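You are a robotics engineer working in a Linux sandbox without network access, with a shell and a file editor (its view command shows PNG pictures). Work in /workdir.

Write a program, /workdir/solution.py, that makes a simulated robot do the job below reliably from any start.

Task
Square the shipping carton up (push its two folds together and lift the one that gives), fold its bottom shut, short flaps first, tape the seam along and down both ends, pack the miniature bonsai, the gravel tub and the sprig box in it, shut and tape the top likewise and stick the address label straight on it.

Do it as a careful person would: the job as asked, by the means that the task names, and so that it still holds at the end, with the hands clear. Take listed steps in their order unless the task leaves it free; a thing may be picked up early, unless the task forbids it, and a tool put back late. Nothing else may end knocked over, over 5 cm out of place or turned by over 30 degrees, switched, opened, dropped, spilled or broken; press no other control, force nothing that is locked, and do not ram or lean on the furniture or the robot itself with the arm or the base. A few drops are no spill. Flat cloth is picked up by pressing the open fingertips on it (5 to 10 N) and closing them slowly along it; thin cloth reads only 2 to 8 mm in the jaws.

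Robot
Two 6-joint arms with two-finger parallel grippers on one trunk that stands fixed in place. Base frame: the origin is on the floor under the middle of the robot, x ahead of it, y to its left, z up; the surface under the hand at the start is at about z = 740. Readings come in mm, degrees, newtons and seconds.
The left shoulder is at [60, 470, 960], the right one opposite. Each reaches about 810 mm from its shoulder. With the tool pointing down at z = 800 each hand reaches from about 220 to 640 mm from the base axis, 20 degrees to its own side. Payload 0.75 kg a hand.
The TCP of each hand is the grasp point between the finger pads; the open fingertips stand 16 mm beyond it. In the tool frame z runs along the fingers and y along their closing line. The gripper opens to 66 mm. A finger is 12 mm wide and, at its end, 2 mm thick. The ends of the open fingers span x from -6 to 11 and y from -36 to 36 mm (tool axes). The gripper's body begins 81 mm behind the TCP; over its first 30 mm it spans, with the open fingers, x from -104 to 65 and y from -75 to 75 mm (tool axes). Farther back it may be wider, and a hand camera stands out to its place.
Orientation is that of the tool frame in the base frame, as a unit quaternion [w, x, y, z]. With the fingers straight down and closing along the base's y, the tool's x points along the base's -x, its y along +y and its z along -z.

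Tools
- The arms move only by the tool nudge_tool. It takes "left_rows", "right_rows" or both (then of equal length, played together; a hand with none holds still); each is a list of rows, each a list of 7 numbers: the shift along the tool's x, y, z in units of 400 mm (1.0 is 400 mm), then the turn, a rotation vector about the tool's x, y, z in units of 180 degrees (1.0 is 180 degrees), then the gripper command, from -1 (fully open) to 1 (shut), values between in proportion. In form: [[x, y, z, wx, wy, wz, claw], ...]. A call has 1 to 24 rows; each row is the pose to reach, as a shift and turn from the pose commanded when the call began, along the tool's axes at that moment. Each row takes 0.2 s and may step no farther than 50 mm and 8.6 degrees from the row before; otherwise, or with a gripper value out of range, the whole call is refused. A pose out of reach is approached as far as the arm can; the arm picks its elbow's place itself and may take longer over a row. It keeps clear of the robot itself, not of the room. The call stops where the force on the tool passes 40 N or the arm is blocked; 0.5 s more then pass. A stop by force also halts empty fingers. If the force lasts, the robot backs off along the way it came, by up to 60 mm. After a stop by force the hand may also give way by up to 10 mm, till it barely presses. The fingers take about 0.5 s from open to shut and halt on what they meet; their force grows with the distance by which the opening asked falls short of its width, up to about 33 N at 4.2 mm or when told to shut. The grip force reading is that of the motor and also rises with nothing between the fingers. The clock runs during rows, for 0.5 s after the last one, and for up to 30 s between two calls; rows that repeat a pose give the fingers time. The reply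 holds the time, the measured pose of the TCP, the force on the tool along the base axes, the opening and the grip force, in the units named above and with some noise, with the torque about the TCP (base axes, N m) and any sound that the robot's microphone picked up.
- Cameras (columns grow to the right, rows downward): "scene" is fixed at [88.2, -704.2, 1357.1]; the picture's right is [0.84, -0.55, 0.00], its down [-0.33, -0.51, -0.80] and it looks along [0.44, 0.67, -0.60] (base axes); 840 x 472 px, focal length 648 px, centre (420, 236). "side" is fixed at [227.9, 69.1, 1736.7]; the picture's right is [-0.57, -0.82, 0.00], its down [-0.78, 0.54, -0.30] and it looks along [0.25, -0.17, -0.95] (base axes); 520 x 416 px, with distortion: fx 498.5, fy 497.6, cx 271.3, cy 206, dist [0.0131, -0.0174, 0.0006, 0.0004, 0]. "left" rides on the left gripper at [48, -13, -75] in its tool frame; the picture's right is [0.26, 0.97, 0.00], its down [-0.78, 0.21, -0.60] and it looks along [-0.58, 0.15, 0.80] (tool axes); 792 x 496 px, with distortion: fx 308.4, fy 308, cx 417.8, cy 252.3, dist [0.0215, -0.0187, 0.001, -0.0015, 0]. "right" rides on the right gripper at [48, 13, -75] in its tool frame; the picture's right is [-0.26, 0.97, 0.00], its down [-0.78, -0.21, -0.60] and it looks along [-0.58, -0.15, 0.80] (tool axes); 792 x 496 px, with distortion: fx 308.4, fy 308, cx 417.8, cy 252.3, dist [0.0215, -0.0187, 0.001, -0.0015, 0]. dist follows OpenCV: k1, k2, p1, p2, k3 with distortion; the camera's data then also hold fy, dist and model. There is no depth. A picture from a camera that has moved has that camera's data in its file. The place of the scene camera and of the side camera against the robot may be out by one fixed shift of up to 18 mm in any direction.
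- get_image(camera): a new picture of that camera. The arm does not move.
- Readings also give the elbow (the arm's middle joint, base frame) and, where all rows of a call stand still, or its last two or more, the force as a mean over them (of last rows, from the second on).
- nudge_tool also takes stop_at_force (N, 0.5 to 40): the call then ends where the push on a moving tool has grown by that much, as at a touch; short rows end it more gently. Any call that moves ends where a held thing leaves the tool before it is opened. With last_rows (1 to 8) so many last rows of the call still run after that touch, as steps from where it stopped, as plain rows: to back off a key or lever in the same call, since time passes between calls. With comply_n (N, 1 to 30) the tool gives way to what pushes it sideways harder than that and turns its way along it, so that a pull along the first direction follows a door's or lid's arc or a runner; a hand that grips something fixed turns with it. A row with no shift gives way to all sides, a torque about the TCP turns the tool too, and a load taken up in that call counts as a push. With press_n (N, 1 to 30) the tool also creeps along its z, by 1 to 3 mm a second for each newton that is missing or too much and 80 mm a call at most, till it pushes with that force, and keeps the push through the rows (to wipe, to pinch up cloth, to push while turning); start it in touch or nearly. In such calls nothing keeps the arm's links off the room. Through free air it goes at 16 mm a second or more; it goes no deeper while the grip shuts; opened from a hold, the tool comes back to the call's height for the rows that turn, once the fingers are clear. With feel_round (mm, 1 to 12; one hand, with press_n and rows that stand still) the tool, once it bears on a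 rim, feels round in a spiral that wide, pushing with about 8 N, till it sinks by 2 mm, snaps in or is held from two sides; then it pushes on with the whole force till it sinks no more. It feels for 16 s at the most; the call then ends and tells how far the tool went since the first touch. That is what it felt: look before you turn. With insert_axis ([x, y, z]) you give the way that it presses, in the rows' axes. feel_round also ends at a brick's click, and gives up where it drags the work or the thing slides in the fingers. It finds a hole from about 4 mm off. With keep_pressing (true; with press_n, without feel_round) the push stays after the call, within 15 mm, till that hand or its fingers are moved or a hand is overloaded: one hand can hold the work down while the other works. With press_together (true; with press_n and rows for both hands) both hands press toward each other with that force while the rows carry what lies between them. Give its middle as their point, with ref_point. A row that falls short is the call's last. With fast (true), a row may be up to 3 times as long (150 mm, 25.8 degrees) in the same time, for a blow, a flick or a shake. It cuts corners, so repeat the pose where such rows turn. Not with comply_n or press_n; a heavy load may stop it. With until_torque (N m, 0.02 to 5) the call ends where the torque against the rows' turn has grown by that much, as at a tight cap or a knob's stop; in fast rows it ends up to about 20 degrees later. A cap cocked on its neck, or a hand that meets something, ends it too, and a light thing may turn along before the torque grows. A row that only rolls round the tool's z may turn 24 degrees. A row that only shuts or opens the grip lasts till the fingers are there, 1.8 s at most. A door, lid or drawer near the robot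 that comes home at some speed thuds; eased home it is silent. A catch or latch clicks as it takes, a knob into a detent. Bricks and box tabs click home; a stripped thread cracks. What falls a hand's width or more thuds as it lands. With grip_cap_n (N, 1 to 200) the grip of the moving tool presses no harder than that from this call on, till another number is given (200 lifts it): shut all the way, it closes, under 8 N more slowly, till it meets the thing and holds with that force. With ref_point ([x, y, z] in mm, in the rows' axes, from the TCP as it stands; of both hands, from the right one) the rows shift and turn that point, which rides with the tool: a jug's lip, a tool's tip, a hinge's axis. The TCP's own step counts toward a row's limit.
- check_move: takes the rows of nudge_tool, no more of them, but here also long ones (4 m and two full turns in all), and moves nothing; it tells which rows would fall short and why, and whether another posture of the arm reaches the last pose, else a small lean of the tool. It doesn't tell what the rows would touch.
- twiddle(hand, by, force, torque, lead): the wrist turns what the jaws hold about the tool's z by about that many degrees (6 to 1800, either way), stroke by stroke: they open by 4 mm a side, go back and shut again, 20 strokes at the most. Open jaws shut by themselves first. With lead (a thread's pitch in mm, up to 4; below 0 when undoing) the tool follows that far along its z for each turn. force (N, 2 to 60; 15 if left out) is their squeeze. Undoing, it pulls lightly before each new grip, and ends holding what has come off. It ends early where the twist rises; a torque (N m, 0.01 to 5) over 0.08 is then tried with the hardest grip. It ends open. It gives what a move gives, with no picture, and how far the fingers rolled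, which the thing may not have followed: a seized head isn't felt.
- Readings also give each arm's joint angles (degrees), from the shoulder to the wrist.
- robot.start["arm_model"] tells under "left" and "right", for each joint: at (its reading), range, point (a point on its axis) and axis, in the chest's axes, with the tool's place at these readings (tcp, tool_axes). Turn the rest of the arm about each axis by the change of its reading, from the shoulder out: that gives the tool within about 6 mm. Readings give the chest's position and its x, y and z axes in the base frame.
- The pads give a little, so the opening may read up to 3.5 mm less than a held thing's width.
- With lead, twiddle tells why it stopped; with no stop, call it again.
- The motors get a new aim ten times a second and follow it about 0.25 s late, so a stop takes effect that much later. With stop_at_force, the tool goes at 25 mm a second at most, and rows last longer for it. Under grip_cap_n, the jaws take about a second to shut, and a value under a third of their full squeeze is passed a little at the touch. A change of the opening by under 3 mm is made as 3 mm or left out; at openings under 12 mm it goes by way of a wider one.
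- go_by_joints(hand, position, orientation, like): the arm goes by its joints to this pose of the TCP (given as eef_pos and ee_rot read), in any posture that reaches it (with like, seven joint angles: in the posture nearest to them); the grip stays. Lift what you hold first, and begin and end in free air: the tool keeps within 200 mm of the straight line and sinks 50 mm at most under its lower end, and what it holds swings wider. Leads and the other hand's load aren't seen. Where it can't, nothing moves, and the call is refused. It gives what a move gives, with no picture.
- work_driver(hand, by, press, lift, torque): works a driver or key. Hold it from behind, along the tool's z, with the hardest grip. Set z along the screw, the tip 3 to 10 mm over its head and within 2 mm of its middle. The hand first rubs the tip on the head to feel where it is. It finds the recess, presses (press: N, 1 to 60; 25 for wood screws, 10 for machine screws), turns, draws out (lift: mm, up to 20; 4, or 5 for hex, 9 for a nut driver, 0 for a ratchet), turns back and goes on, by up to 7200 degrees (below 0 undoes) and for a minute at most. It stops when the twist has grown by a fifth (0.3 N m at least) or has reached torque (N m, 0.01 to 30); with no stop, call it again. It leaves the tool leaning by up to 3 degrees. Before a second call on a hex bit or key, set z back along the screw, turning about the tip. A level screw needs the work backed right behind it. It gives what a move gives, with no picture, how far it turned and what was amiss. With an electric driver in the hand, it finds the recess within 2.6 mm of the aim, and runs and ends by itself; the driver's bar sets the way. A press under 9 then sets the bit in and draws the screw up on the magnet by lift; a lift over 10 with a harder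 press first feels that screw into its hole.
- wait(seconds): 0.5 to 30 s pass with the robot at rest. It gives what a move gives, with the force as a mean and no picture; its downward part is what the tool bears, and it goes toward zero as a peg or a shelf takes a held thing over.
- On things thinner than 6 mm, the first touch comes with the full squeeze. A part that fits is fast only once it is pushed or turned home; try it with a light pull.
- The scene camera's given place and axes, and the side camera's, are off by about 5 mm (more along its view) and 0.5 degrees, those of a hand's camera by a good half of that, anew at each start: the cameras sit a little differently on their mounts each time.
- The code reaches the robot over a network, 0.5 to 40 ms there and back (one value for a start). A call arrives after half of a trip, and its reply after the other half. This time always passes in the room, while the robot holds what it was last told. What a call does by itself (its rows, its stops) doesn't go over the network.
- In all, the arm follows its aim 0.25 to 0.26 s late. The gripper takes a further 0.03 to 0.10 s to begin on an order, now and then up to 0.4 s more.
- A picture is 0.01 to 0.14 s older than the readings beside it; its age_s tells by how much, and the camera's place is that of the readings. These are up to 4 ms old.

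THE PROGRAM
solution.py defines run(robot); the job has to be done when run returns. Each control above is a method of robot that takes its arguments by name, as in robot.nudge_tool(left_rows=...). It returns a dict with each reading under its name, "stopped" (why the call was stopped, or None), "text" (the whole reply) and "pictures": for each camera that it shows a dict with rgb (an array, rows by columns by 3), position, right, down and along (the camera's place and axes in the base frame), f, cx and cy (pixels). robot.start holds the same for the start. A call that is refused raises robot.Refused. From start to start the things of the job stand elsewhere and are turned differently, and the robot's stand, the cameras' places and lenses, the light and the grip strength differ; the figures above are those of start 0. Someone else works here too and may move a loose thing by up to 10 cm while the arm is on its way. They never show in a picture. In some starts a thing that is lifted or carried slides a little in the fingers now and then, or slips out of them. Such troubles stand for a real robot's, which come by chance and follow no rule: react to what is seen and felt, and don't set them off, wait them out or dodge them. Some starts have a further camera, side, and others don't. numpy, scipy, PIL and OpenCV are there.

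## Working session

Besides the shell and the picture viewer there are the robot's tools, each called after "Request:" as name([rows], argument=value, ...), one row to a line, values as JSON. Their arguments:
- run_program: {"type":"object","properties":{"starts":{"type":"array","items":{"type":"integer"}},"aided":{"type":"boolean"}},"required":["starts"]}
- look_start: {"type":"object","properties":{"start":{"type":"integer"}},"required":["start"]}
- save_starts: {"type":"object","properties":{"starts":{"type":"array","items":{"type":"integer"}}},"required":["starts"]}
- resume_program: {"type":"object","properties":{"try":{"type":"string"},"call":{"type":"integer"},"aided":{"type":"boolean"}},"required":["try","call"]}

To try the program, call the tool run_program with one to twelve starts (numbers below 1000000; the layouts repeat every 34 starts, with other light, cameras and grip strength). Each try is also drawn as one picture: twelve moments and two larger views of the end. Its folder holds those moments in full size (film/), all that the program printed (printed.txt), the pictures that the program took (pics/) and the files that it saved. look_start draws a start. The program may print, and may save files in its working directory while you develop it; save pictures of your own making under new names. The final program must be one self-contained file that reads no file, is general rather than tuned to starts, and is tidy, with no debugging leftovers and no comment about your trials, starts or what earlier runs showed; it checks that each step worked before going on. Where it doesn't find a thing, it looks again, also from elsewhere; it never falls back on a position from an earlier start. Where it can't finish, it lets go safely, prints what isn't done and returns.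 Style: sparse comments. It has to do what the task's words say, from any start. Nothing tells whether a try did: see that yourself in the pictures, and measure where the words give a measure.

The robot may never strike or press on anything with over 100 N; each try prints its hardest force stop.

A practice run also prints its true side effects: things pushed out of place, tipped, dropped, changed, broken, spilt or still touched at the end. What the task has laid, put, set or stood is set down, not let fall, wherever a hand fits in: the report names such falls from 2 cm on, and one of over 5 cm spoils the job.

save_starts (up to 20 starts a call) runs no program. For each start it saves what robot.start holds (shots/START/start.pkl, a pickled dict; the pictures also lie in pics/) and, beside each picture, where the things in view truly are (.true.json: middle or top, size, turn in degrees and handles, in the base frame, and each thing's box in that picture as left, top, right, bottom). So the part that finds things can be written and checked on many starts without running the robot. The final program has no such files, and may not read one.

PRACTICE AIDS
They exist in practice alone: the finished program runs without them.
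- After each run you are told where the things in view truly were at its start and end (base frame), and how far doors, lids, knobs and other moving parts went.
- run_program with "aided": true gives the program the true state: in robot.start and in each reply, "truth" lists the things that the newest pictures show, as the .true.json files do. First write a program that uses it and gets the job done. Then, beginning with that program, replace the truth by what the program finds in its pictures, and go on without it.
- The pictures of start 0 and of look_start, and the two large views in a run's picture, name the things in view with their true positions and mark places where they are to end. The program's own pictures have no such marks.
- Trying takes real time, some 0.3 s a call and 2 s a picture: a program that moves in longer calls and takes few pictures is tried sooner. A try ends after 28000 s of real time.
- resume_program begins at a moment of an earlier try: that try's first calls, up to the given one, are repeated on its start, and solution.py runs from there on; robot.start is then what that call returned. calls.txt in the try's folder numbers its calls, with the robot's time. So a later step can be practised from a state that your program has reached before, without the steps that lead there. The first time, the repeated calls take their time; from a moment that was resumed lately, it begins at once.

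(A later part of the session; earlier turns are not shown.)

Request:
run_program(starts=[233,232,235,236,237,238,239,240,241,242,243,244], aided=true)

```text
start 233: the program ran to its end; ended at 1331 s after 1094 calls; force stops 0; side effects: none; picture: runs/134_start233/film.png
truly, at the start (base frame, mm): shipping carton middle [416.0, -97.0, 742.0], turned -96.0 degrees; miniature bonsai middle [385.0, 78.0, 783.0], turned -136.0 degrees; shipping carton inside top [367.0, -93.0, 818.0], turned -96.0 degrees; gravel tub middle [288.0, 58.0, 771.0], turned 5.0 degrees; sprig box middle [320.0, 242.0, 757.0], turned 75.0 degrees; address label middle [555.0, 220.0, 815.0], turned -90.0 degrees; shipping carton left bottom flap middle [330.0, -54.0, 748.0], turned to 0.0 degrees (shut 90.0, open 0.0); shipping carton front bottom flap middle [323.0, -88.0, 742.0], turned to 0.0 degrees (shut 90.0, open 0.0); shipping carton left wall middle [419.0, -62.0, 748.0], turned to 2.0 degrees (shut 90.0, open 0.0); shipping carton back bottom flap middle [308.0, -237.0, 751.0], turned to 0.0 degrees (shut 90.0, open 0.0); shipping carton back wall middle [401.0, -247.0, 751.0], turned to 178.0 degrees (shut 90.0, open 0.0); shipping carton right bottom flap middle [308.0, -273.0, 744.0], turned to -0.0 degrees (shut 90.0, open 0.0); shipping carton right wall middle [398.0, -282.0, 744.0], turned to 2.0 degrees (shut 90.0, open 0.0); shipping carton left top flap middle [509.0, -71.0, 748.0], turned to 0.0 degrees (shut 90.0, open 0.0); shipping carton front top flap middle [509.0, -107.0, 742.0], turned to 0.0 degrees (shut 90.0, open 0.0); shipping carton back top flap middle [495.0, -256.0, 751.0], turned to 0.0 degrees (shut 90.0, open 0.0)
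truly, at the end (base frame, mm): shipping carton middle [428.0, -125.0, 797.0], turned -50.0 degrees; miniature bonsai middle [379.0, -182.0, 788.0], turned 39.0 degrees; shipping carton inside top [369.0, -174.0, 748.0], turned -50.0 degrees; gravel tub middle [424.0, -234.0, 778.0], turned -175.0 degrees; sprig box middle [327.0, -128.0, 765.0], turned -53.0 degrees; address label middle [351.0, -187.0, 855.0], turned -140.0 degrees; shipping carton right top flap middle [416.0, -231.0, 849.0], turned to 90.0 degrees (shut 90.0, open 0.0); shipping carton back top flap middle [340.0, -200.0, 853.0], turned to 90.3 degrees (shut 90.0, open 0.0); shipping carton back wall middle [311.0, -224.0, 797.0], turned to 90.6 degrees (shut 90.0, open 0.0); shipping carton right wall middle [441.0, -261.0, 797.0], turned to 89.4 degrees (shut 90.0, open 0.0); red tape gun middle [465.0, -456.0, 769.0], turned 11.0 degrees; shipping carton front top flap middle [399.0, -149.0, 853.0], turned to 90.2 degrees (shut 90.0, open 0.0); shipping carton left top flap middle [323.0, -118.0, 849.0], turned to 90.0 degrees (shut 90.0, open 0.0); shipping carton back bottom flap middle [340.0, -200.0, 742.0], turned to 90.0 degrees (shut 90.0, open 0.0); shipping carton front bottom flap middle [399.0, -149.0, 742.0], turned to 90.0 degrees (shut 90.0, open 0.0); label feeder middle [581.0, 220.0, 777.0], turned -90.0 degrees
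truly, parts that move: shipping carton left bottom flap turns from 90 (shut) to 0 (open) degrees: 0 at the start, 0 to 141.1 on the way, 89.7 at the end; shipping carton front bottom flap turns from 90 (shut) to 0 (open) degrees: 0 at the start, -4.2 to 90.3 on the way, 90 at the end; shipping carton left wall turns from 90 (shut) to 0 (open) degrees: 2 at the start, 2 to 134.9 on the way, 89.4 at the end; shipping carton back bottom flap turns from 90 (shut) to 0 (open) degrees: 0 at the start, -5.6 to 90.3 on the way, 90 at the end; shipping carton back wall turns from 90 (shut) to 0 (open) degrees: 178 at the start, 45.1 to 178 on the way, 90.6 at the end; shipping carton right bottom flap turns from 90 (shut) to 0 (open) degrees: -0 at the start, -0 to 141 on the way, 89.7 at the end; shipping carton right wall turns from 90 (shut) to 0 (open) degrees: 2 at the start, 2 to 134.9 on the way, 89.4 at the end; shipping carton left top flap turns from 90 (shut) to 0 (open) degrees: 0 at the start, 0 to 141.2 on the way, 90 at the end

start 232: the program ran to its end; ended at 1332 s after 1143 calls; force stops 0; side effects: none; picture: runs/134_start232/film.png
truly, at the start (base frame, mm): shipping carton middle [397.0, -230.0, 742.0], turned -93.0 degrees; miniature bonsai middle [422.0, -22.0, 783.0], turned 123.0 degrees; shipping carton inside top [347.0, -227.0, 818.0], turned -93.0 degrees; gravel tub middle [349.0, 168.0, 771.0], turned 180.0 degrees; sprig box middle [312.0, 10.0, 757.0], turned -19.0 degrees; address label middle [589.0, 32.0, 815.0], turned -102.0 degrees; shipping carton back top flap middle [483.0, -384.0, 751.0], turned to 0.0 degrees (shut 90.0, open 0.0); shipping carton back wall middle [389.0, -380.0, 751.0], turned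 to 178.0 degrees (shut 90.0, open 0.0); shipping carton front top flap middle [491.0, -235.0, 742.0], turned to 0.0 degrees (shut 90.0, open 0.0); shipping carton left top flap middle [488.0, -199.0, 748.0], turned to 0.0 degrees (shut 90.0, open 0.0); shipping carton left wall middle [399.0, -195.0, 748.0], turned to 2.0 degrees (shut 90.0, open 0.0); shipping carton back bottom flap middle [296.0, -375.0, 751.0], turned to 0.0 degrees (shut 90.0, open 0.0); shipping carton right bottom flap middle [298.0, -410.0, 744.0], turned to -0.0 degrees (shut 90.0, open 0.0); shipping carton front bottom flap middle [303.0, -225.0, 742.0], turned to 0.0 degrees (shut 90.0, open 0.0); shipping carton left bottom flap middle [309.0, -190.0, 748.0], turned to 0.0 degrees (shut 90.0, open 0.0); label feeder middle [614.0, 27.0, 777.0], turned -102.0 degrees
truly, at the end (base frame, mm): shipping carton middle [436.0, -122.0, 797.0], turned -48.0 degrees; miniature bonsai middle [386.0, -181.0, 786.0], turned -123.0 degrees; shipping carton inside top [379.0, -173.0, 748.0], turned -48.0 degrees; gravel tub middle [433.0, -230.0, 778.0], turned -10.0 degrees; sprig box middle [335.0, -128.0, 765.0], turned -51.0 degrees; address label middle [363.0, -185.0, 855.0], turned -139.0 degrees; shipping carton right top flap middle [428.0, -229.0, 849.0], turned to 90.0 degrees (shut 90.0, open 0.0); shipping carton back top flap middle [350.0, -199.0, 853.0], turned to 90.3 degrees (shut 90.0, open 0.0); shipping carton back wall middle [322.0, -225.0, 797.0], turned to 90.5 degrees (shut 90.0, open 0.0); shipping carton right wall middle [453.0, -257.0, 797.0], turned to 89.5 degrees (shut 90.0, open 0.0); shipping carton front top flap middle [408.0, -147.0, 853.0], turned to 90.2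 degrees (shut 90.0, open 0.0); shipping carton left top flap middle [330.0, -118.0, 849.0], turned to 90.0 degrees (shut 90.0, open 0.0); shipping carton back bottom flap middle [350.0, -199.0, 742.0], turned to 90.0 degrees (shut 90.0, open 0.0); shipping carton left wall middle [305.0, -90.0, 797.0], turned to 89.5 degrees (shut 90.0, open 0.0); shipping carton front bottom flap middle [408.0, -147.0, 742.0], turned to 90.0 degrees (shut 90.0, open 0.0); shipping carton left bottom flap middle [330.0, -118.0, 745.0], turned to 89.7 degrees (shut 90.0, open 0.0)
truly, parts that move: shipping carton back top flap turns from 90 (shut) to 0 (open) degrees: 0 at the start, -44.4 to 90.3 on the way, 90.3 at the end; shipping carton back wall turns from 90 (shut) to 0 (open) degrees: 178 at the start, 45 to 178 on the way, 90.5 at the end; shipping carton front top flap turns from 90 (shut) to 0 (open) degrees: 0 at the start, -46.6 to 90.3 on the way, 90.2 at the end; shipping carton left top flap turns from 90 (shut) to 0 (open) degrees: 0 at the start, 0 to 141.1 on the way, 90 at the end; shipping carton left wall turns from 90 (shut) to 0 (open) degrees: 2 at the start, 2 to 135 on the way, 89.5 at the end; shipping carton back bottom flap turns from 90 (shut) to 0 (open) degrees: 0 at the start, -6.1 to 90.3 on the way, 90 at the end; shipping carton right bottom flap turns from 90 (shut) to 0 (open) degrees: -0 at the start, -0.1 to 141.3 on the way, 89.7 at the end; shipping carton front bottom flap turns from 90 (shut) to 0 (open) degrees: 0 at the start, -3.2 to 90.3 on the way, 90 at the end

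start 235: the program ran to its end; ended at 1506 s after 1277 calls; force stops 0; side effects: none; picture: runs/134_start235/film.png
truly, at the start (base frame, mm): miniature bonsai middle [559.0, 266.0, 783.0], turned 58.0 degrees; shipping carton inside top [460.0, -138.0, 818.0], turned -102.0 degrees; gravel tub middle [400.0, 53.0, 771.0], turned 128.0 degrees; sprig box middle [517.0, 74.0, 757.0], turned -148.0 degrees; address label middle [674.0, 162.0, 815.0], turned -81.0 degrees; shipping carton left bottom flap middle [428.0, -95.0, 748.0], turned to 0.0 degrees (shut 90.0, open 0.0); shipping carton front bottom flap middle [417.0, -128.0, 742.0], turned to 0.0 degrees (shut 90.0, open 0.0); shipping carton back bottom flap middle [386.0, -275.0, 751.0], turned to 0.0 degrees (shut 90.0, open 0.0); shipping carton left wall middle [516.0, -114.0, 748.0], turned to 2.0 degrees (shut 90.0, open 0.0); shipping carton back wall middle [478.0, -295.0, 751.0], turned to 178.0 degrees (shut 90.0, open 0.0); shipping carton left top flap middle [604.0, -132.0, 748.0], turned to 0.0 degrees (shut 90.0, open 0.0); shipping carton front top flap middle [601.0, -168.0, 742.0], turned to 0.0 degrees (shut 90.0, open 0.0); shipping carton back top flap middle [570.0, -314.0, 751.0], turned to 0.0 degrees (shut 90.0, open 0.0)
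truly, at the end (base frame, mm): shipping carton middle [493.0, -121.0, 797.0], turned -48.0 degrees; miniature bonsai middle [445.0, -181.0, 788.0], turned -134.0 degrees; gravel tub middle [492.0, -231.0, 778.0], turned -40.0 degrees; sprig box middle [396.0, -128.0, 765.0], turned 131.0 degrees; address label middle [420.0, -187.0, 855.0], turned -138.0 degrees; shipping carton back top flap middle [408.0, -200.0, 853.0], turned to 90.3 degrees (shut 90.0, open 0.0); shipping carton back wall middle [380.0, -225.0, 797.0], turned to 90.6 degrees (shut 90.0, open 0.0); shipping carton right wall middle [512.0, -256.0, 797.0], turned to 89.4 degrees (shut 90.0, open 0.0); shipping carton front top flap middle [465.0, -147.0, 853.0], turned to 90.2 degrees (shut 90.0, open 0.0); shipping carton left top flap middle [387.0, -118.0, 849.0], turned to 90.0 degrees (shut 90.0, open 0.0); shipping carton back bottom flap middle [408.0, -200.0, 742.0], turned to 90.0 degrees (shut 90.0, open 0.0); shipping carton left wall middle [361.0, -90.0, 797.0], turned to 89.4 degrees (shut 90.0, open 0.0); red tape gun middle [601.0, -514.0, 769.0], turned 5.0 degrees; shipping carton left bottom flap middle [387.0, -118.0, 745.0], turned to 89.7 degrees (shut 90.0, open 0.0); shipping carton front bottom flap middle [465.0, -147.0, 742.0], turned to 90.0 degrees (shut 90.0, open 0.0)
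truly, parts that move: shipping carton left bottom flap turns from 90 (shut) to 0 (open) degrees: 0 at the start, -1.2 to 140.9 on the way, 89.7 at the end; shipping carton front bottom flap turns from 90 (shut) to 0 (open) degrees: 0 at the start, -4.7 to 90.3 on the way, 90 at the end; shipping carton back bottom flap turns from 90 (shut) to 0 (open) degrees: 0 at the start, -3.9 to 90.3 on the way, 90 at the end; shipping carton left wall turns from 90 (shut) to 0 (open) degrees: 2 at the start, 2 to 132.7 on the way, 89.4 at the end; shipping carton back wall turns from 90 (shut) to 0 (open) degrees: 178 at the start, 47.3 to 178 on the way, 90.6 at the end; shipping carton left top flap turns from 90 (shut) to 0 (open) degrees: 0 at the start, -1.2 to 141.2 on the way, 90 at the end; shipping carton front top flap turns from 90 (shut) to 0 (open) degrees: 0 at the start, -45.6 to 90.3 on the way, 90.2 at the end; shipping carton back top flap turns from 90 (shut) to 0 (open) degrees: 0 at the start, -45.8 to 90.3 on the way, 90.3 at the end

start 236: the program ran to its end; ended at 1554 s after 1217 calls; force stops 0; side effects: none; picture: runs/134_start236/film.png
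truly, at the start (base frame, mm): shipping carton middle [544.0, -192.0, 742.0], turned -82.0 degrees; miniature bonsai middle [324.0, -3.0, 783.0], turned -133.0 degrees; shipping carton inside top [494.0, -199.0, 818.0], turned -82.0 degrees; gravel tub middle [474.0, 196.0, 771.0], turned -79.0 degrees; sprig box middle [419.0, 4.0, 757.0], turned 110.0 degrees; address label middle [578.0, 81.0, 815.0], turned -74.0 degrees; shipping carton left bottom flap middle [450.0, -169.0, 748.0], turned to 0.0 degrees (shut 90.0, open 0.0); shipping carton front bottom flap middle [451.0, -205.0, 742.0], turned to 0.0 degrees (shut 90.0, open 0.0); shipping carton back bottom flap middle [471.0, -353.0, 751.0], turned to 0.0 degrees (shut 90.0, open 0.0); shipping carton left wall middle [539.0, -157.0, 748.0], turned to 2.0 degrees (shut 90.0, open 0.0); label feeder middle [603.0, 89.0, 777.0], turned -74.0 degrees; shipping carton right bottom flap middle [480.0, -387.0, 744.0], turned to -0.0 degrees (shut 90.0, open 0.0); shipping carton back wall middle [564.0, -340.0, 751.0], turned to 178.0 degrees (shut 90.0, open 0.0); shipping carton left top flap middle [628.0, -145.0, 748.0], turned to 0.0 degrees (shut 90.0, open 0.0); shipping carton right wall middle [569.0, -375.0, 744.0], turned to 2.0 degrees (shut 90.0, open 0.0); shipping carton front top flap middle [637.0, -179.0, 742.0], turned to 0.0 degrees (shut 90.0, open 0.0)
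truly, at the end (base frame, mm): shipping carton middle [433.0, -128.0, 797.0], turned -50.0 degrees; miniature bonsai middle [383.0, -186.0, 788.0], turned 45.0 degrees; shipping carton inside top [374.0, -177.0, 748.0], turned -50.0 degrees; gravel tub middle [427.0, -237.0, 778.0], turned 92.0 degrees; sprig box middle [334.0, -133.0, 765.0], turned -52.0 degrees; address label middle [358.0, -190.0, 855.0], turned -140.0 degrees; shipping carton right top flap middle [422.0, -234.0, 849.0], turned to 90.0 degrees (shut 90.0, open 0.0); shipping carton back top flap middle [346.0, -203.0, 853.0], turned to 90.3 degrees (shut 90.0, open 0.0); shipping carton back wall middle [316.0, -228.0, 797.0], turned to 90.6 degrees (shut 90.0, open 0.0); shipping carton right wall middle [447.0, -263.0, 797.0], turned to 89.4 degrees (shut 90.0, open 0.0); shipping carton front top flap middle [404.0, -152.0, 853.0], turned to 90.2 degrees (shut 90.0, open 0.0); shipping carton left top flap middle [327.0, -121.0, 849.0], turned to 90.0 degrees (shut 90.0, open 0.0); red tape gun middle [502.0, -598.0, 769.0], turned 34.0 degrees; shipping carton back bottom flap middle [346.0, -203.0, 742.0], turned to 90.0 degrees (shut 90.0, open 0.0); shipping carton front bottom flap middle [404.0, -152.0, 742.0], turned to 90.0 degrees (shut 90.0, open 0.0); shipping carton left wall middle [302.0, -92.0, 797.0], turned to 89.4 degrees (shut 90.0, open 0.0)
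truly, parts that move: shipping carton left bottom flap turns from 90 (shut) to 0 (open) degrees: 0 at the start, 0 to 141.3 on the way, 89.7 at the end; shipping carton front bottom flap turns from 90 (shut) to 0 (open) degrees: 0 at the start, -3.5 to 90.3 on the way, 90 at the end; shipping carton back bottom flap turns from 90 (shut) to 0 (open) degrees: 0 at the start, -4.6 to 90.3 on the way, 90 at the end; shipping carton left wall turns from 90 (shut) to 0 (open) degrees: 2 at the start, 2 to 133.6 on the way, 89.4 at the end; shipping carton right bottom flap turns from 90 (shut) to 0 (open) degrees: -0 at the start, -3.3 to 140.9 on the way, 89.7 at the end; shipping carton back wall turns from 90 (shut) to 0 (open) degrees: 178 at the start, 46.4 to 178 on the way, 90.6 at the end; shipping carton left top flap turns from 90 (shut) to 0 (open) degrees: 0 at the start, 0 to 141.5 on the way, 90 at the end; shipping carton right wall turns from 90 (shut) to 0 (open) degrees: 2 at the start, 2 to 133.6 on the way, 89.4 at the end

start 237: the program ran to its end; ended at 1306 s after 1085 calls; force stops 0; side effects: none; picture: runs/134_start237/film.png
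truly, at the start (base frame, mm): shipping carton middle [495.0, -99.0, 742.0], turned -96.0 degrees; miniature bonsai middle [438.0, 100.0, 783.0], turned 51.0 degrees; shipping carton inside top [446.0, -94.0, 818.0], turned -96.0 degrees; gravel tub middle [361.0, 270.0, 771.0], turned -2.0 degrees; sprig box middle [332.0, 74.0, 757.0], turned -133.0 degrees; address label middle [558.0, 158.0, 815.0], turned -83.0 degrees; shipping carton front bottom flap middle [402.0, -89.0, 742.0], turned to 0.0 degrees (shut 90.0, open 0.0); shipping carton left bottom flap middle [409.0, -55.0, 748.0], turned to 0.0 degrees (shut 90.0, open 0.0); label feeder middle [584.0, 161.0, 777.0], turned -83.0 degrees; shipping carton back bottom flap middle [386.0, -238.0, 751.0], turned to 0.0 degrees (shut 90.0, open 0.0); shipping carton right bottom flap middle [387.0, -274.0, 744.0], turned to -0.0 degrees (shut 90.0, open 0.0); shipping carton left wall middle [499.0, -64.0, 748.0], turned to 2.0 degrees (shut 90.0, open 0.0); shipping carton back wall middle [480.0, -248.0, 751.0], turned to 178.0 degrees (shut 90.0, open 0.0); shipping carton right wall middle [476.0, -283.0, 744.0], turned to 2.0 degrees (shut 90.0, open 0.0); shipping carton left top flap middle [588.0, -73.0, 748.0], turned to 0.0 degrees (shut 90.0, open 0.0); shipping carton front top flap middle [589.0, -108.0, 742.0], turned to 0.0 degrees (shut 90.0, open 0.0)
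truly, at the end (base frame, mm): shipping carton middle [431.0, -115.0, 797.0], turned -47.0 degrees; miniature bonsai middle [383.0, -175.0, 786.0], turned -149.0 degrees; shipping carton inside top [375.0, -167.0, 748.0], turned -47.0 degrees; gravel tub middle [426.0, -223.0, 778.0], turned 154.0 degrees; sprig box middle [330.0, -122.0, 765.0], turned 131.0 degrees; address label middle [364.0, -183.0, 855.0], turned -136.0 degrees; shipping carton right top flap middle [425.0, -222.0, 849.0], turned to 89.9 degrees (shut 90.0, open 0.0); shipping carton back top flap middle [347.0, -194.0, 853.0], turned to 89.9 degrees (shut 90.0, open 0.0); shipping carton back wall middle [319.0, -220.0, 797.0], turned to 90.2 degrees (shut 90.0, open 0.0); shipping carton right wall middle [451.0, -250.0, 797.0], turned to 89.8 degrees (shut 90.0, open 0.0); red tape gun middle [486.0, -485.0, 769.0], turned 25.0 degrees; shipping carton front top flap middle [403.0, -141.0, 853.0], turned to 90.2 degrees (shut 90.0, open 0.0); shipping carton left top flap middle [325.0, -113.0, 849.0], turned to 89.9 degrees (shut 90.0, open 0.0); shipping carton back bottom flap middle [347.0, -194.0, 742.0], turned to 90.0 degrees (shut 90.0, open 0.0); shipping carton front bottom flap middle [403.0, -141.0, 742.0], turned to 90.0 degrees (shut 90.0, open 0.0); shipping carton left wall middle [299.0, -85.0, 797.0], turned to 89.8 degrees (shut 90.0, open 0.0)
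truly, parts that move: shipping carton front bottom flap turns from 90 (shut) to 0 (open) degrees: 0 at the start, -3.6 to 90.3 on the way, 90 at the end; shipping carton left bottom flap turns from 90 (shut) to 0 (open) degrees: 0 at the start, 0 to 141 on the way, 89.7 at the end; shipping carton back bottom flap turns from 90 (shut) to 0 (open) degrees: 0 at the start, -5.8 to 90.3 on the way, 90 at the end; shipping carton right bottom flap turns from 90 (shut) to 0 (open) degrees: -0 at the start, -0 to 141.2 on the way, 89.7 at the end; shipping carton left wall turns from 90 (shut) to 0 (open) degrees: 2 at the start, 2 to 135 on the way, 89.8 at the end; shipping carton back wall turns from 90 (shut) to 0 (open) degrees: 178 at the start, 45 to 178 on the way, 90.2 at the end; shipping carton right wall turns from 90 (shut) to 0 (open) degrees: 2 at the start, 2 to 135 on the way, 89.8 at the end; shipping carton left top flap turns from 90 (shut) to 0 (open) degrees: 0 at the start, 0 to 141.3 on the way, 89.9 at the end

start 238: the program ran to its end; ended at 1333 s after 1083 calls; force stops 0; side effects: none; picture: runs/134_start238/film.png
truly, at the start (base frame, mm): shipping carton middle [378.0, -83.0, 742.0], turned -62.0 degrees; miniature bonsai middle [362.0, 198.0, 783.0], turned 145.0 degrees; shipping carton inside top [334.0, -106.0, 818.0], turned -62.0 degrees; gravel tub middle [288.0, 104.0, 771.0], turned -175.0 degrees; sprig box middle [497.0, 205.0, 757.0], turned 128.0 degrees; address label middle [607.0, 207.0, 815.0], turned -89.0 degrees; shipping carton left top flap middle [441.0, -11.0, 748.0], turned to 0.0 degrees (shut 90.0, open 0.0); shipping carton left wall middle [361.0, -52.0, 748.0], turned to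 2.0 degrees (shut 90.0, open 0.0); shipping carton left bottom flap middle [282.0, -94.0, 748.0], turned to 0.0 degrees (shut 90.0, open 0.0); shipping carton front bottom flap middle [294.0, -127.0, 742.0], turned to 0.0 degrees (shut 90.0, open 0.0); shipping carton front top flap middle [461.0, -40.0, 742.0], turned to 0.0 degrees (shut 90.0, open 0.0); shipping carton back bottom flap middle [364.0, -260.0, 751.0], turned to 0.0 degrees (shut 90.0, open 0.0); shipping carton back wall middle [447.0, -216.0, 751.0], turned to 178.0 degrees (shut 90.0, open 0.0); shipping carton right bottom flap middle [384.0, -289.0, 744.0], turned to -0.0 degrees (shut 90.0, open 0.0); shipping carton right wall middle [464.0, -247.0, 744.0], turned to 2.0 degrees (shut 90.0, open 0.0); shipping carton back top flap middle [530.0, -173.0, 751.0], turned to 0.0 degrees (shut 90.0, open 0.0)
truly, at the end (base frame, mm): shipping carton middle [438.0, -123.0, 797.0], turned -49.0 degrees; gravel tub middle [434.0, -235.0, 778.0], turned 21.0 degrees; sprig box middle [341.0, -126.0, 765.0], turned 129.0 degrees; address label middle [364.0, -186.0, 855.0], turned -139.0 degrees; shipping carton right top flap middle [428.0, -230.0, 849.0], turned to 90.0 degrees (shut 90.0, open 0.0); shipping carton back top flap middle [351.0, -199.0, 853.0], turned to 90.3 degrees (shut 90.0, open 0.0); shipping carton back wall middle [322.0, -224.0, 797.0], turned to 90.7 degrees (shut 90.0, open 0.0); shipping carton right wall middle [453.0, -259.0, 797.0], turned to 89.3 degrees (shut 90.0, open 0.0); shipping carton front top flap middle [409.0, -148.0, 853.0], turned to 90.2 degrees (shut 90.0, open 0.0); shipping carton left top flap middle [332.0, -118.0, 849.0], turned to 90.0 degrees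 (shut 90.0, open 0.0); red tape gun middle [555.0, -475.0, 769.0], turned 10.0 degrees; shipping carton back bottom flap middle [351.0, -199.0, 742.0], turned to 90.0 degrees (shut 90.0, open 0.0); shipping carton front bottom flap middle [409.0, -148.0, 742.0], turned to 90.0 degrees (shut 90.0, open 0.0); shipping carton left wall middle [307.0, -89.0, 797.0], turned to 89.3 degrees (shut 90.0, open 0.0); shipping carton left bottom flap middle [332.0, -118.0, 745.0], turned to 89.7 degrees (shut 90.0, open 0.0); label feeder middle [633.0, 208.0, 777.0], turned -89.0 degrees
truly, parts that move: shipping carton left top flap turns from 90 (shut) to 0 (open) degrees: 0 at the start, 0 to 140.9 on the way, 90 at the end; shipping carton left wall turns from 90 (shut) to 0 (open) degrees: 2 at the start, 2 to 133.7 on the way, 89.3 at the end; shipping carton left bottom flap turns from 90 (shut) to 0 (open) degrees: 0 at the start, 0 to 141.3 on the way, 89.7 at the end; shipping carton front bottom flap turns from 90 (shut) to 0 (open) degrees: 0 at the start, -3.7 to 90.3 on the way, 90 at the end; shipping carton front top flap turns from 90 (shut) to 0 (open) degrees: 0 at the start, -45.7 to 90.3 on the way, 90.2 at the end; shipping carton back bottom flap turns from 90 (shut) to 0 (open) degrees: 0 at the start, -6 to 90.3 on the way, 90 at the end; shipping carton back wall turns from 90 (shut) to 0 (open) degrees: 178 at the start, 46.3 to 178 on the way, 90.7 at the end; shipping carton right bottom flap turns from 90 (shut) to 0 (open) degrees: -0 at the start, -1.8 to 141.4 on the way, 89.7 at the end

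start 239: the program ran to its end; ended at 1324 s after 1124 calls; force stops 0; side effects: none; picture: runs/134_start239/film.png
truly, at the start (base frame, mm): shipping carton middle [423.0, -92.0, 742.0], turned -95.0 degrees; miniature bonsai middle [360.0, 124.0, 783.0], turned -84.0 degrees; shipping carton inside top [374.0, -88.0, 818.0], turned -95.0 degrees; gravel tub middle [374.0, 203.0, 771.0], turned 100.0 degrees; sprig box middle [256.0, 223.0, 757.0], turned -92.0 degrees; address label middle [505.0, 170.0, 815.0], turned -90.0 degrees; label feeder middle [531.0, 170.0, 777.0], turned -90.0 degrees; shipping carton front bottom flap middle [330.0, -84.0, 742.0], turned to 0.0 degrees (shut 90.0, open 0.0); shipping carton left bottom flap middle [337.0, -49.0, 748.0], turned to 0.0 degrees (shut 90.0, open 0.0); shipping carton back bottom flap middle [316.0, -233.0, 751.0], turned to 0.0 degrees (shut 90.0, open 0.0); shipping carton left wall middle [426.0, -57.0, 748.0], turned to 2.0 degrees (shut 90.0, open 0.0); shipping carton back wall middle [410.0, -241.0, 751.0], turned to 178.0 degrees (shut 90.0, open 0.0); shipping carton left top flap middle [516.0, -65.0, 748.0], turned to 0.0 degrees (shut 90.0, open 0.0); shipping carton front top flap middle [516.0, -100.0, 742.0], turned to 0.0 degrees (shut 90.0, open 0.0); shipping carton back top flap middle [503.0, -250.0, 751.0], turned to 0.0 degrees (shut 90.0, open 0.0)
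truly, at the end (base frame, mm): shipping carton middle [436.0, -122.0, 797.0], turned -50.0 degrees; miniature bonsai middle [387.0, -183.0, 788.0], turned 97.0 degrees; shipping carton inside top [377.0, -171.0, 748.0], turned -50.0 degrees; gravel tub middle [429.0, -233.0, 778.0], turned -97.0 degrees; sprig box middle [337.0, -126.0, 765.0], turned -52.0 degrees; address label middle [360.0, -185.0, 855.0], turned -140.0 degrees; shipping carton right top flap middle [425.0, -229.0, 849.0], turned to 90.0 degrees (shut 90.0, open 0.0); shipping carton back top flap middle [348.0, -197.0, 853.0], turned to 90.3 degrees (shut 90.0, open 0.0); red tape gun middle [413.0, -506.0, 769.0], turned 10.0 degrees; shipping carton back wall middle [319.0, -222.0, 797.0], turned to 90.5 degrees (shut 90.0, open 0.0); shipping carton right wall middle [449.0, -258.0, 797.0], turned to 89.5 degrees (shut 90.0, open 0.0); shipping carton front top flap middle [407.0, -147.0, 853.0], turned to 90.2 degrees (shut 90.0, open 0.0); shipping carton left top flap middle [331.0, -115.0, 849.0], turned to 90.0 degrees (shut 90.0, open 0.0); shipping carton back bottom flap middle [348.0, -197.0, 742.0], turned to 90.0 degrees (shut 90.0, open 0.0); shipping carton front bottom flap middle [407.0, -147.0, 742.0], turned to 90.0 degrees (shut 90.0, open 0.0); shipping carton left wall middle [306.0, -86.0, 797.0], turned to 89.5 degrees (shut 90.0, open 0.0)
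truly, parts that move: shipping carton front bottom flap turns from 90 (shut) to 0 (open) degrees: 0 at the start, -4.2 to 90.3 on the way, 90 at the end; shipping carton left bottom flap turns from 90 (shut) to 0 (open) degrees: 0 at the start, 0 to 141.4 on the way, 89.7 at the end; shipping carton back bottom flap turns from 90 (shut) to 0 (open) degrees: 0 at the start, -6.4 to 90.3 on the way, 90 at the end; shipping carton left wall turns from 90 (shut) to 0 (open) degrees: 2 at the start, 2 to 135 on the way, 89.5 at the end; shipping carton back wall turns from 90 (shut) to 0 (open) degrees: 178 at the start, 45 to 178 on the way, 90.5 at the end; shipping carton left top flap turns from 90 (shut) to 0 (open) degrees: 0 at the start, 0 to 141.5 on the way, 90 at the end; shipping carton front top flap turns from 90 (shut) to 0 (open) degrees: 0 at the start, -45.4 to 90.3 on the way, 90.2 at the end; shipping carton back top flap turns from 90 (shut) to 0 (open) degrees: 0 at the start, -45 to 90.3 on the way, 90.3 at the end

start 240: the program ran to its end; ended at 1277 s after 1069 calls; force stops 0; side effects: none; picture: runs/134_start240/film.png
truly, at the start (base frame, mm): shipping carton middle [450.0, -105.0, 742.0], turned -90.0 degrees; miniature bonsai middle [560.0, 51.0, 783.0], turned 41.0 degrees; shipping carton inside top [400.0, -105.0, 818.0], turned -90.0 degrees; gravel tub middle [445.0, 232.0, 771.0], turned -13.0 degrees; sprig box middle [323.0, 105.0, 757.0], turned -154.0 degrees; address label middle [555.0, 170.0, 815.0], turned -90.0 degrees; shipping carton left bottom flap middle [360.0, -70.0, 748.0], turned to 0.0 degrees (shut 90.0, open 0.0); shipping carton front bottom flap middle [356.0, -105.0, 742.0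], turned to 0.0 degrees (shut 90.0, open 0.0); shipping carton back bottom flap middle [356.0, -255.0, 751.0], turned to 0.0 degrees (shut 90.0, open 0.0); shipping carton left wall middle [450.0, -70.0, 748.0], turned to 2.0 degrees (shut 90.0, open 0.0); shipping carton right bottom flap middle [360.0, -290.0, 744.0], turned to -0.0 degrees (shut 90.0, open 0.0); shipping carton back wall middle [450.0, -255.0, 751.0], turned to 178.0 degrees (shut 90.0, open 0.0); shipping carton right wall middle [450.0, -290.0, 744.0], turned to 2.0 degrees (shut 90.0, open 0.0); label feeder middle [581.0, 170.0, 777.0], turned -90.0 degrees; shipping carton left top flap middle [540.0, -70.0, 748.0], turned to 0.0 degrees (shut 90.0, open 0.0); shipping carton front top flap middle [544.0, -105.0, 742.0], turned to 0.0 degrees (shut 90.0, open 0.0)
truly, at the end (base frame, mm): miniature bonsai middle [379.0, -174.0, 788.0], turned -113.0 degrees; shipping carton inside top [372.0, -166.0, 748.0], turned -48.0 degrees; gravel tub middle [428.0, -224.0, 778.0], turned 146.0 degrees; sprig box middle [330.0, -122.0, 765.0], turned 130.0 degrees; address label middle [355.0, -180.0, 855.0], turned -139.0 degrees; shipping carton right top flap middle [421.0, -221.0, 849.0], turned to 90.0 degrees (shut 90.0, open 0.0); shipping carton back top flap middle [344.0, -192.0, 853.0], turned to 90.3 degrees (shut 90.0, open 0.0); shipping carton back wall middle [316.0, -218.0, 797.0], turned to 90.5 degrees (shut 90.0, open 0.0); shipping carton right wall middle [447.0, -250.0, 797.0], turned to 89.5 degrees (shut 90.0, open 0.0); red tape gun middle [466.0, -506.0, 769.0], turned 10.0 degrees; shipping carton front top flap middle [401.0, -140.0, 853.0], turned to 90.2 degrees (shut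 90.0, open 0.0); shipping carton left top flap middle [324.0, -111.0, 849.0], turned to 90.0 degrees (shut 90.0, open 0.0); shipping carton back bottom flap middle [344.0, -192.0, 742.0], turned to 90.0 degrees (shut 90.0, open 0.0); shipping carton front bottom flap middle [401.0, -140.0, 742.0], turned to 90.0 degrees (shut 90.0, open 0.0); shipping carton left wall middle [298.0, -83.0, 797.0], turned to 89.5 degrees (shut 90.0, open 0.0); shipping carton left bottom flap middle [324.0, -111.0, 745.0], turned to 89.7 degrees (shut 90.0, open 0.0)
truly, parts that move: shipping carton left bottom flap turns from 90 (shut) to 0 (open) degrees: 0 at the start, 0 to 141 on the way, 89.7 at the end; shipping carton front bottom flap turns from 90 (shut) to 0 (open) degrees: 0 at the start, -4 to 90.3 on the way, 90 at the end; shipping carton back bottom flap turns from 90 (shut) to 0 (open) degrees: 0 at the start, -5.9 to 90.3 on the way, 90 at the end; shipping carton left wall turns from 90 (shut) to 0 (open) degrees: 2 at the start, 2 to 135 on the way, 89.5 at the end; shipping carton right bottom flap turns from 90 (shut) to 0 (open) degrees: -0 at the start, -0.1 to 141.2 on the way, 89.7 at the end; shipping carton back wall turns from 90 (shut) to 0 (open) degrees: 178 at the start, 45 to 178 on the way, 90.5 at the end; shipping carton right wall turns from 90 (shut) to 0 (open) degrees: 2 at the start, 2 to 135 on the way, 89.5 at the end; shipping carton left top flap turns from 90 (shut) to 0 (open) degrees: 0 at the start, 0 to 140.9 on the way, 90 at the end

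start 241: the program ran to its end; ended at 1342 s after 1076 calls; force stops 0; side effects: none; picture: runs/134_start241/film.png
truly, at the start (base frame, mm): shipping carton middle [404.0, -180.0, 742.0], turned -64.0 degrees; miniature bonsai middle [388.0, 240.0, 783.0], turned -116.0 degrees; shipping carton inside top [359.0, -202.0, 818.0], turned -64.0 degrees; gravel tub middle [504.0, 5.0, 771.0], turned 164.0 degrees; sprig box middle [349.0, 26.0, 757.0], turned -28.0 degrees; address label middle [603.0, 113.0, 815.0], turned -83.0 degrees; shipping carton left bottom flap middle [307.0, -188.0, 748.0], turned to 0.0 degrees (shut 90.0, open 0.0); shipping carton front bottom flap middle [319.0, -222.0, 742.0], turned to 0.0 degrees (shut 90.0, open 0.0); shipping carton left wall middle [388.0, -149.0, 748.0], turned to 2.0 degrees (shut 90.0, open 0.0); shipping carton back bottom flap middle [385.0, -356.0, 751.0], turned to 0.0 degrees (shut 90.0, open 0.0); shipping carton back wall middle [469.0, -315.0, 751.0], turned to 178.0 degrees (shut 90.0, open 0.0); shipping carton right bottom flap middle [404.0, -386.0, 744.0], turned to -0.0 degrees (shut 90.0, open 0.0); shipping carton right wall middle [485.0, -347.0, 744.0], turned to 2.0 degrees (shut 90.0, open 0.0); shipping carton left top flap middle [469.0, -109.0, 748.0], turned to 0.0 degrees (shut 90.0, open 0.0); shipping carton front top flap middle [488.0, -139.0, 742.0], turned to 0.0 degrees (shut 90.0, open 0.0); shipping carton back top flap middle [554.0, -274.0, 751.0], turned to 0.0 degrees (shut 90.0, open 0.0)
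truly, at the end (base frame, mm): shipping carton middle [434.0, -128.0, 797.0], turned -49.0 degrees; miniature bonsai middle [385.0, -186.0, 786.0], turned 53.0 degrees; shipping carton inside top [376.0, -179.0, 748.0], turned -49.0 degrees; gravel tub middle [429.0, -240.0, 778.0], turned -157.0 degrees; sprig box middle [335.0, -135.0, 765.0], turned -51.0 degrees; address label middle [364.0, -197.0, 855.0], turned -139.0 degrees; shipping carton right top flap middle [425.0, -235.0, 849.0], turned to 90.0 degrees (shut 90.0, open 0.0); shipping carton back top flap middle [348.0, -205.0, 853.0], turned to 90.3 degrees (shut 90.0, open 0.0); shipping carton back wall middle [319.0, -230.0, 797.0], turned to 90.6 degrees (shut 90.0, open 0.0); shipping carton right wall middle [450.0, -264.0, 797.0], turned to 89.4 degrees (shut 90.0, open 0.0); shipping carton front top flap middle [406.0, -154.0, 853.0], turned to 90.2 degrees (shut 90.0, open 0.0); red tape gun middle [473.0, -579.0, 769.0], turned -11.0 degrees; shipping carton left top flap middle [329.0, -124.0, 849.0], turned to 90.0 degrees (shut 90.0, open 0.0); shipping carton back bottom flap middle [348.0, -205.0, 742.0], turned to 90.0 degrees (shut 90.0, open 0.0); shipping carton front bottom flap middle [406.0, -154.0, 742.0], turned to 90.0 degrees (shut 90.0, open 0.0); shipping carton left wall middle [303.0, -95.0, 797.0], turned to 89.4 degrees (shut 90.0, open 0.0)
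truly, parts that move: shipping carton left bottom flap turns from 90 (shut) to 0 (open) degrees: 0 at the start, 0 to 141.4 on the way, 89.7 at the end; shipping carton front bottom flap turns from 90 (shut) to 0 (open) degrees: 0 at the start, -4.7 to 90.3 on the way, 90 at the end; shipping carton left wall turns from 90 (shut) to 0 (open) degrees: 2 at the start, 2 to 134.8 on the way, 89.4 at the end; shipping carton back bottom flap turns from 90 (shut) to 0 (open) degrees: 0 at the start, -6.3 to 90.3 on the way, 90 at the end; shipping carton back wall turns from 90 (shut) to 0 (open) degrees: 178 at the start, 45.2 to 178 on the way, 90.6 at the end; shipping carton right bottom flap turns from 90 (shut) to 0 (open) degrees: -0 at the start, -1.3 to 140.9 on the way, 89.7 at the end; shipping carton right wall turns from 90 (shut) to 0 (open) degrees: 2 at the start, 2 to 134.8 on the way, 89.4 at the end; shipping carton left top flap turns from 90 (shut) to 0 (open) degrees: 0 at the start, 0 to 141.2 on the way, 90 at the end

start 242: the program ran to its end; ended at 1297 s after 1102 calls; force stops 0; side effects: none; picture: runs/134_start242/film.png
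truly, at the start (base frame, mm): shipping carton middle [409.0, -143.0, 742.0], turned -81.0 degrees; miniature bonsai middle [468.0, 251.0, 783.0], turned 105.0 degrees; shipping carton inside top [360.0, -150.0, 818.0], turned -81.0 degrees; gravel tub middle [618.0, 220.0, 771.0], turned 66.0 degrees; sprig box middle [481.0, 154.0, 757.0], turned -13.0 degrees; address label middle [660.0, 108.0, 815.0], turned -91.0 degrees; shipping carton left bottom flap middle [315.0, -122.0, 748.0], turned to 0.0 degrees (shut 90.0, open 0.0); shipping carton front bottom flap middle [316.0, -157.0, 742.0], turned to 0.0 degrees (shut 90.0, open 0.0); shipping carton left wall middle [404.0, -108.0, 748.0], turned to 2.0 degrees (shut 90.0, open 0.0); shipping carton back bottom flap middle [339.0, -305.0, 751.0], turned to 0.0 degrees (shut 90.0, open 0.0); shipping carton back wall middle [432.0, -291.0, 751.0], turned to 178.0 degrees (shut 90.0, open 0.0); shipping carton left top flap middle [493.0, -95.0, 748.0], turned to 0.0 degrees (shut 90.0, open 0.0); shipping carton front top flap middle [502.0, -129.0, 742.0], turned to 0.0 degrees (shut 90.0, open 0.0); shipping carton back top flap middle [524.0, -277.0, 751.0], turned to 0.0 degrees (shut 90.0, open 0.0)
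truly, at the end (base frame, mm): shipping carton middle [434.0, -147.0, 797.0], turned -48.0 degrees; miniature bonsai middle [385.0, -206.0, 788.0], turned -93.0 degrees; shipping carton inside top [376.0, -198.0, 748.0], turned -48.0 degrees; gravel tub middle [431.0, -258.0, 778.0], turned -179.0 degrees; sprig box middle [338.0, -153.0, 765.0], turned -49.0 degrees; address label middle [360.0, -211.0, 855.0], turned -139.0 degrees; shipping carton right top flap middle [425.0, -254.0, 849.0], turned to 90.0 degrees (shut 90.0, open 0.0); shipping carton back top flap middle [348.0, -225.0, 853.0], turned to 90.3 degrees (shut 90.0, open 0.0); shipping carton back wall middle [320.0, -250.0, 797.0], turned to 90.6 degrees (shut 90.0, open 0.0); shipping carton right wall middle [451.0, -282.0, 797.0], turned to 89.4 degrees (shut 90.0, open 0.0); shipping carton front top flap middle [405.0, -172.0, 853.0], turned to 90.2 degrees (shut 90.0, open 0.0); shipping carton left top flap middle [328.0, -143.0, 849.0], turned to 90.0 degrees (shut 90.0, open 0.0); red tape gun middle [513.0, -492.0, 769.0], turned -3.0 degrees; shipping carton back bottom flap middle [348.0, -225.0, 742.0], turned to 90.0 degrees (shut 90.0, open 0.0); shipping carton left wall middle [302.0, -115.0, 797.0], turned to 89.4 degrees (shut 90.0, open 0.0); shipping carton front bottom flap middle [405.0, -172.0, 742.0], turned to 90.0 degrees (shut 90.0, open 0.0)
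truly, parts that move: shipping carton left bottom flap turns from 90 (shut) to 0 (open) degrees: 0 at the start, 0 to 141.4 on the way, 89.7 at the end; shipping carton front bottom flap turns from 90 (shut) to 0 (open) degrees: 0 at the start, -4.1 to 90.3 on the way, 90 at the end; shipping carton left wall turns from 90 (shut) to 0 (open) degrees: 2 at the start, 2 to 133.9 on the way, 89.4 at the end; shipping carton back bottom flap turns from 90 (shut) to 0 (open) degrees: 0 at the start, -5.6 to 90.3 on the way, 90 at the end; shipping carton back wall turns from 90 (shut) to 0 (open) degrees: 178 at the start, 46.1 to 178 on the way, 90.6 at the end; shipping carton left top flap turns from 90 (shut) to 0 (open) degrees: 0 at the start, 0 to 141.4 on the way, 90 at the end; shipping carton front top flap turns from 90 (shut) to 0 (open) degrees: 0 at the start, -45.2 to 90.3 on the way, 90.2 at the end; shipping carton back top flap turns from 90 (shut) to 0 (open) degrees: 0 at the start, -45.5 to 90.3 on the way, 90.3 at the end

start 243: the program ran to its end; ended at 1364 s after 1139 calls; force stops 0; side effects: none; picture: runs/134_start243/film.png
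truly, at the start (base frame, mm): shipping carton middle [497.0, -161.0, 742.0], turned -99.0 degrees; miniature bonsai middle [454.0, 189.0, 783.0], turned 51.0 degrees; shipping carton inside top [448.0, -153.0, 818.0], turned -99.0 degrees; gravel tub middle [326.0, 96.0, 771.0], turned 68.0 degrees; sprig box middle [446.0, 62.0, 757.0], turned 128.0 degrees; address label middle [578.0, 71.0, 815.0], turned -73.0 degrees; shipping carton left bottom flap middle [414.0, -112.0, 748.0], turned to 0.0 degrees (shut 90.0, open 0.0); shipping carton front bottom flap middle [404.0, -146.0, 742.0], turned to 0.0 degrees (shut 90.0, open 0.0); shipping carton back bottom flap middle [381.0, -294.0, 751.0], turned to 0.0 degrees (shut 90.0, open 0.0); shipping carton left wall middle [503.0, -127.0, 748.0], turned to 2.0 degrees (shut 90.0, open 0.0); shipping carton right bottom flap middle [379.0, -330.0, 744.0], turned to -0.0 degrees (shut 90.0, open 0.0); shipping carton back wall middle [473.0, -309.0, 751.0], turned to 178.0 degrees (shut 90.0, open 0.0); shipping carton right wall middle [468.0, -344.0, 744.0], turned to 2.0 degrees (shut 90.0, open 0.0); shipping carton left top flap middle [591.0, -141.0, 748.0], turned to 0.0 degrees (shut 90.0, open 0.0); shipping carton front top flap middle [590.0, -176.0, 742.0], turned to 0.0 degrees (shut 90.0, open 0.0); label feeder middle [603.0, 79.0, 777.0], turned -73.0 degrees
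truly, at the end (base frame, mm): shipping carton middle [427.0, -122.0, 797.0], turned -49.0 degrees; miniature bonsai middle [378.0, -179.0, 788.0], turned -131.0 degrees; shipping carton inside top [369.0, -172.0, 748.0], turned -49.0 degrees; gravel tub middle [422.0, -230.0, 778.0], turned 180.0 degrees; sprig box middle [326.0, -127.0, 765.0], turned 129.0 degrees; address label middle [354.0, -185.0, 855.0], turned -139.0 degrees; shipping carton right top flap middle [418.0, -229.0, 849.0], turned to 90.0 degrees (shut 90.0, open 0.0); shipping carton back top flap middle [341.0, -199.0, 853.0], turned to 90.3 degrees (shut 90.0, open 0.0); shipping carton back wall middle [312.0, -224.0, 797.0], turned to 90.5 degrees (shut 90.0, open 0.0); shipping carton right wall middle [443.0, -258.0, 797.0], turned to 89.5 degrees (shut 90.0, open 0.0); red tape gun middle [447.0, -515.0, 769.0], turned -2.0 degrees; shipping carton front top flap middle [399.0, -147.0, 853.0], turned to 90.2 degrees (shut 90.0, open 0.0); shipping carton left top flap middle [322.0, -117.0, 849.0], turned to 90.0 degrees (shut 90.0, open 0.0); shipping carton back bottom flap middle [341.0, -199.0, 742.0], turned to 90.0 degrees (shut 90.0, open 0.0); shipping carton front bottom flap middle [399.0, -147.0, 742.0], turned to 90.0 degrees (shut 90.0, open 0.0); shipping carton left wall middle [296.0, -89.0, 797.0], turned to 89.5 degrees (shut 90.0, open 0.0)
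truly, parts that move: shipping carton left bottom flap turns from 90 (shut) to 0 (open) degrees: 0 at the start, 0 to 141.7 on the way, 89.7 at the end; shipping carton front bottom flap turns from 90 (shut) to 0 (open) degrees: 0 at the start, -2.7 to 90.3 on the way, 90 at the end; shipping carton back bottom flap turns from 90 (shut) to 0 (open) degrees: 0 at the start, -5.7 to 90.3 on the way, 90 at the end; shipping carton left wall turns from 90 (shut) to 0 (open) degrees: 2 at the start, 2 to 134.5 on the way, 89.5 at the end; shipping carton right bottom flap turns from 90 (shut) to 0 (open) degrees: -0 at the start, -2.3 to 141.1 on the way, 89.7 at the end; shipping carton back wall turns from 90 (shut) to 0 (open) degrees: 178 at the start, 45.5 to 178 on the way, 90.5 at the end; shipping carton right wall turns from 90 (shut) to 0 (open) degrees: 2 at the start, 2 to 134.5 on the way, 89.5 at the end; shipping carton left top flap turns from 90 (shut) to 0 (open) degrees: 0 at the start, 0 to 141 on the way, 90 at the end

start 244: the program ran to its end; ended at 1282 s after 1068 calls; force stops 0; side effects: none; picture: runs/134_start244/film.png
truly, at the start (base frame, mm): shipping carton middle [355.0, -157.0, 742.0], turned -102.0 degrees; miniature bonsai middle [377.0, 239.0, 783.0], turned -178.0 degrees; shipping carton inside top [307.0, -147.0, 818.0], turned -102.0 degrees; gravel tub middle [410.0, 136.0, 771.0], turned -123.0 degrees; sprig box middle [400.0, 27.0, 757.0], turned 110.0 degrees; address label middle [513.0, 216.0, 815.0], turned -109.0 degrees; shipping carton left wall middle [362.0, -123.0, 748.0], turned to 2.0 degrees (shut 90.0, open 0.0); shipping carton left bottom flap middle [274.0, -105.0, 748.0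], turned to 0.0 degrees (shut 90.0, open 0.0); shipping carton front bottom flap middle [263.0, -138.0, 742.0], turned to 0.0 degrees (shut 90.0, open 0.0); shipping carton left top flap middle [450.0, -142.0, 748.0], turned to 0.0 degrees (shut 90.0, open 0.0); shipping carton back wall middle [324.0, -304.0, 751.0], turned to 178.0 degrees (shut 90.0, open 0.0); shipping carton front top flap middle [447.0, -177.0, 742.0], turned to 0.0 degrees (shut 90.0, open 0.0); shipping carton back bottom flap middle [233.0, -285.0, 751.0], turned to 0.0 degrees (shut 90.0, open 0.0); shipping carton back top flap middle [416.0, -323.0, 751.0], turned to 0.0 degrees (shut 90.0, open 0.0); label feeder middle [537.0, 207.0, 777.0], turned -109.0 degrees; leaflet middle [713.0, -123.0, 873.0], turned -86.0 degrees
truly, at the end (base frame, mm): shipping carton middle [436.0, -119.0, 797.0], turned -49.0 degrees; miniature bonsai middle [388.0, -178.0, 788.0], turned -12.0 degrees; shipping carton inside top [379.0, -170.0, 748.0], turned -49.0 degrees; gravel tub middle [433.0, -229.0, 778.0], turned -3.0 degrees; sprig box middle [336.0, -125.0, 765.0], turned 130.0 degrees; address label middle [364.0, -183.0, 855.0], turned -138.0 degrees; shipping carton right top flap middle [427.0, -226.0, 849.0], turned to 90.0 degrees (shut 90.0, open 0.0); shipping carton back top flap middle [350.0, -196.0, 853.0], turned to 90.3 degrees (shut 90.0, open 0.0); shipping carton back wall middle [322.0, -221.0, 797.0], turned to 90.6 degrees (shut 90.0, open 0.0); shipping carton right wall middle [453.0, -254.0, 797.0], turned to 89.4 degrees (shut 90.0, open 0.0); red tape gun middle [471.0, -508.0, 769.0], turned 19.0 degrees; shipping carton front top flap middle [408.0, -144.0, 853.0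], turned to 90.2 degrees (shut 90.0, open 0.0); shipping carton left top flap middle [331.0, -115.0, 849.0], turned to 90.0 degrees (shut 90.0, open 0.0); shipping carton back bottom flap middle [350.0, -196.0, 742.0], turned to 90.0 degrees (shut 90.0, open 0.0); label feeder middle [537.0, 207.0, 777.0], turned -109.0 degrees; shipping carton front bottom flap middle [408.0, -144.0, 742.0], turned to 90.0 degrees (shut 90.0, open 0.0)
truly, parts that move: shipping carton left wall turns from 90 (shut) to 0 (open) degrees: 2 at the start, 2 to 134 on the way, 89.4 at the end; shipping carton left bottom flap turns from 90 (shut) to 0 (open) degrees: 0 at the start, 0 to 141.2 on the way, 89.7 at the end; shipping carton front bottom flap turns from 90 (shut) to 0 (open) degrees: 0 at the start, -5.1 to 90.3 on the way, 90 at the end; shipping carton left top flap turns from 90 (shut) to 0 (open) degrees: 0 at the start, -1.5 to 141.1 on the way, 90 at the end; shipping carton back wall turns from 90 (shut) to 0 (open) degrees: 178 at the start, 46 to 178 on the way, 90.6 at the end; shipping carton front top flap turns from 90 (shut) to 0 (open) degrees: 0 at the start, -44.7 to 90.3 on the way, 90.2 at the end; shipping carton back bottom flap turns from 90 (shut) to 0 (open) degrees: 0 at the start, -3.7 to 90.3 on the way, 90 at the end; shipping carton back top flap turns from 90 (shut) to 0 (open) degrees: 0 at the start, -44.5 to 90.3 on the way, 90.3 at the end
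```

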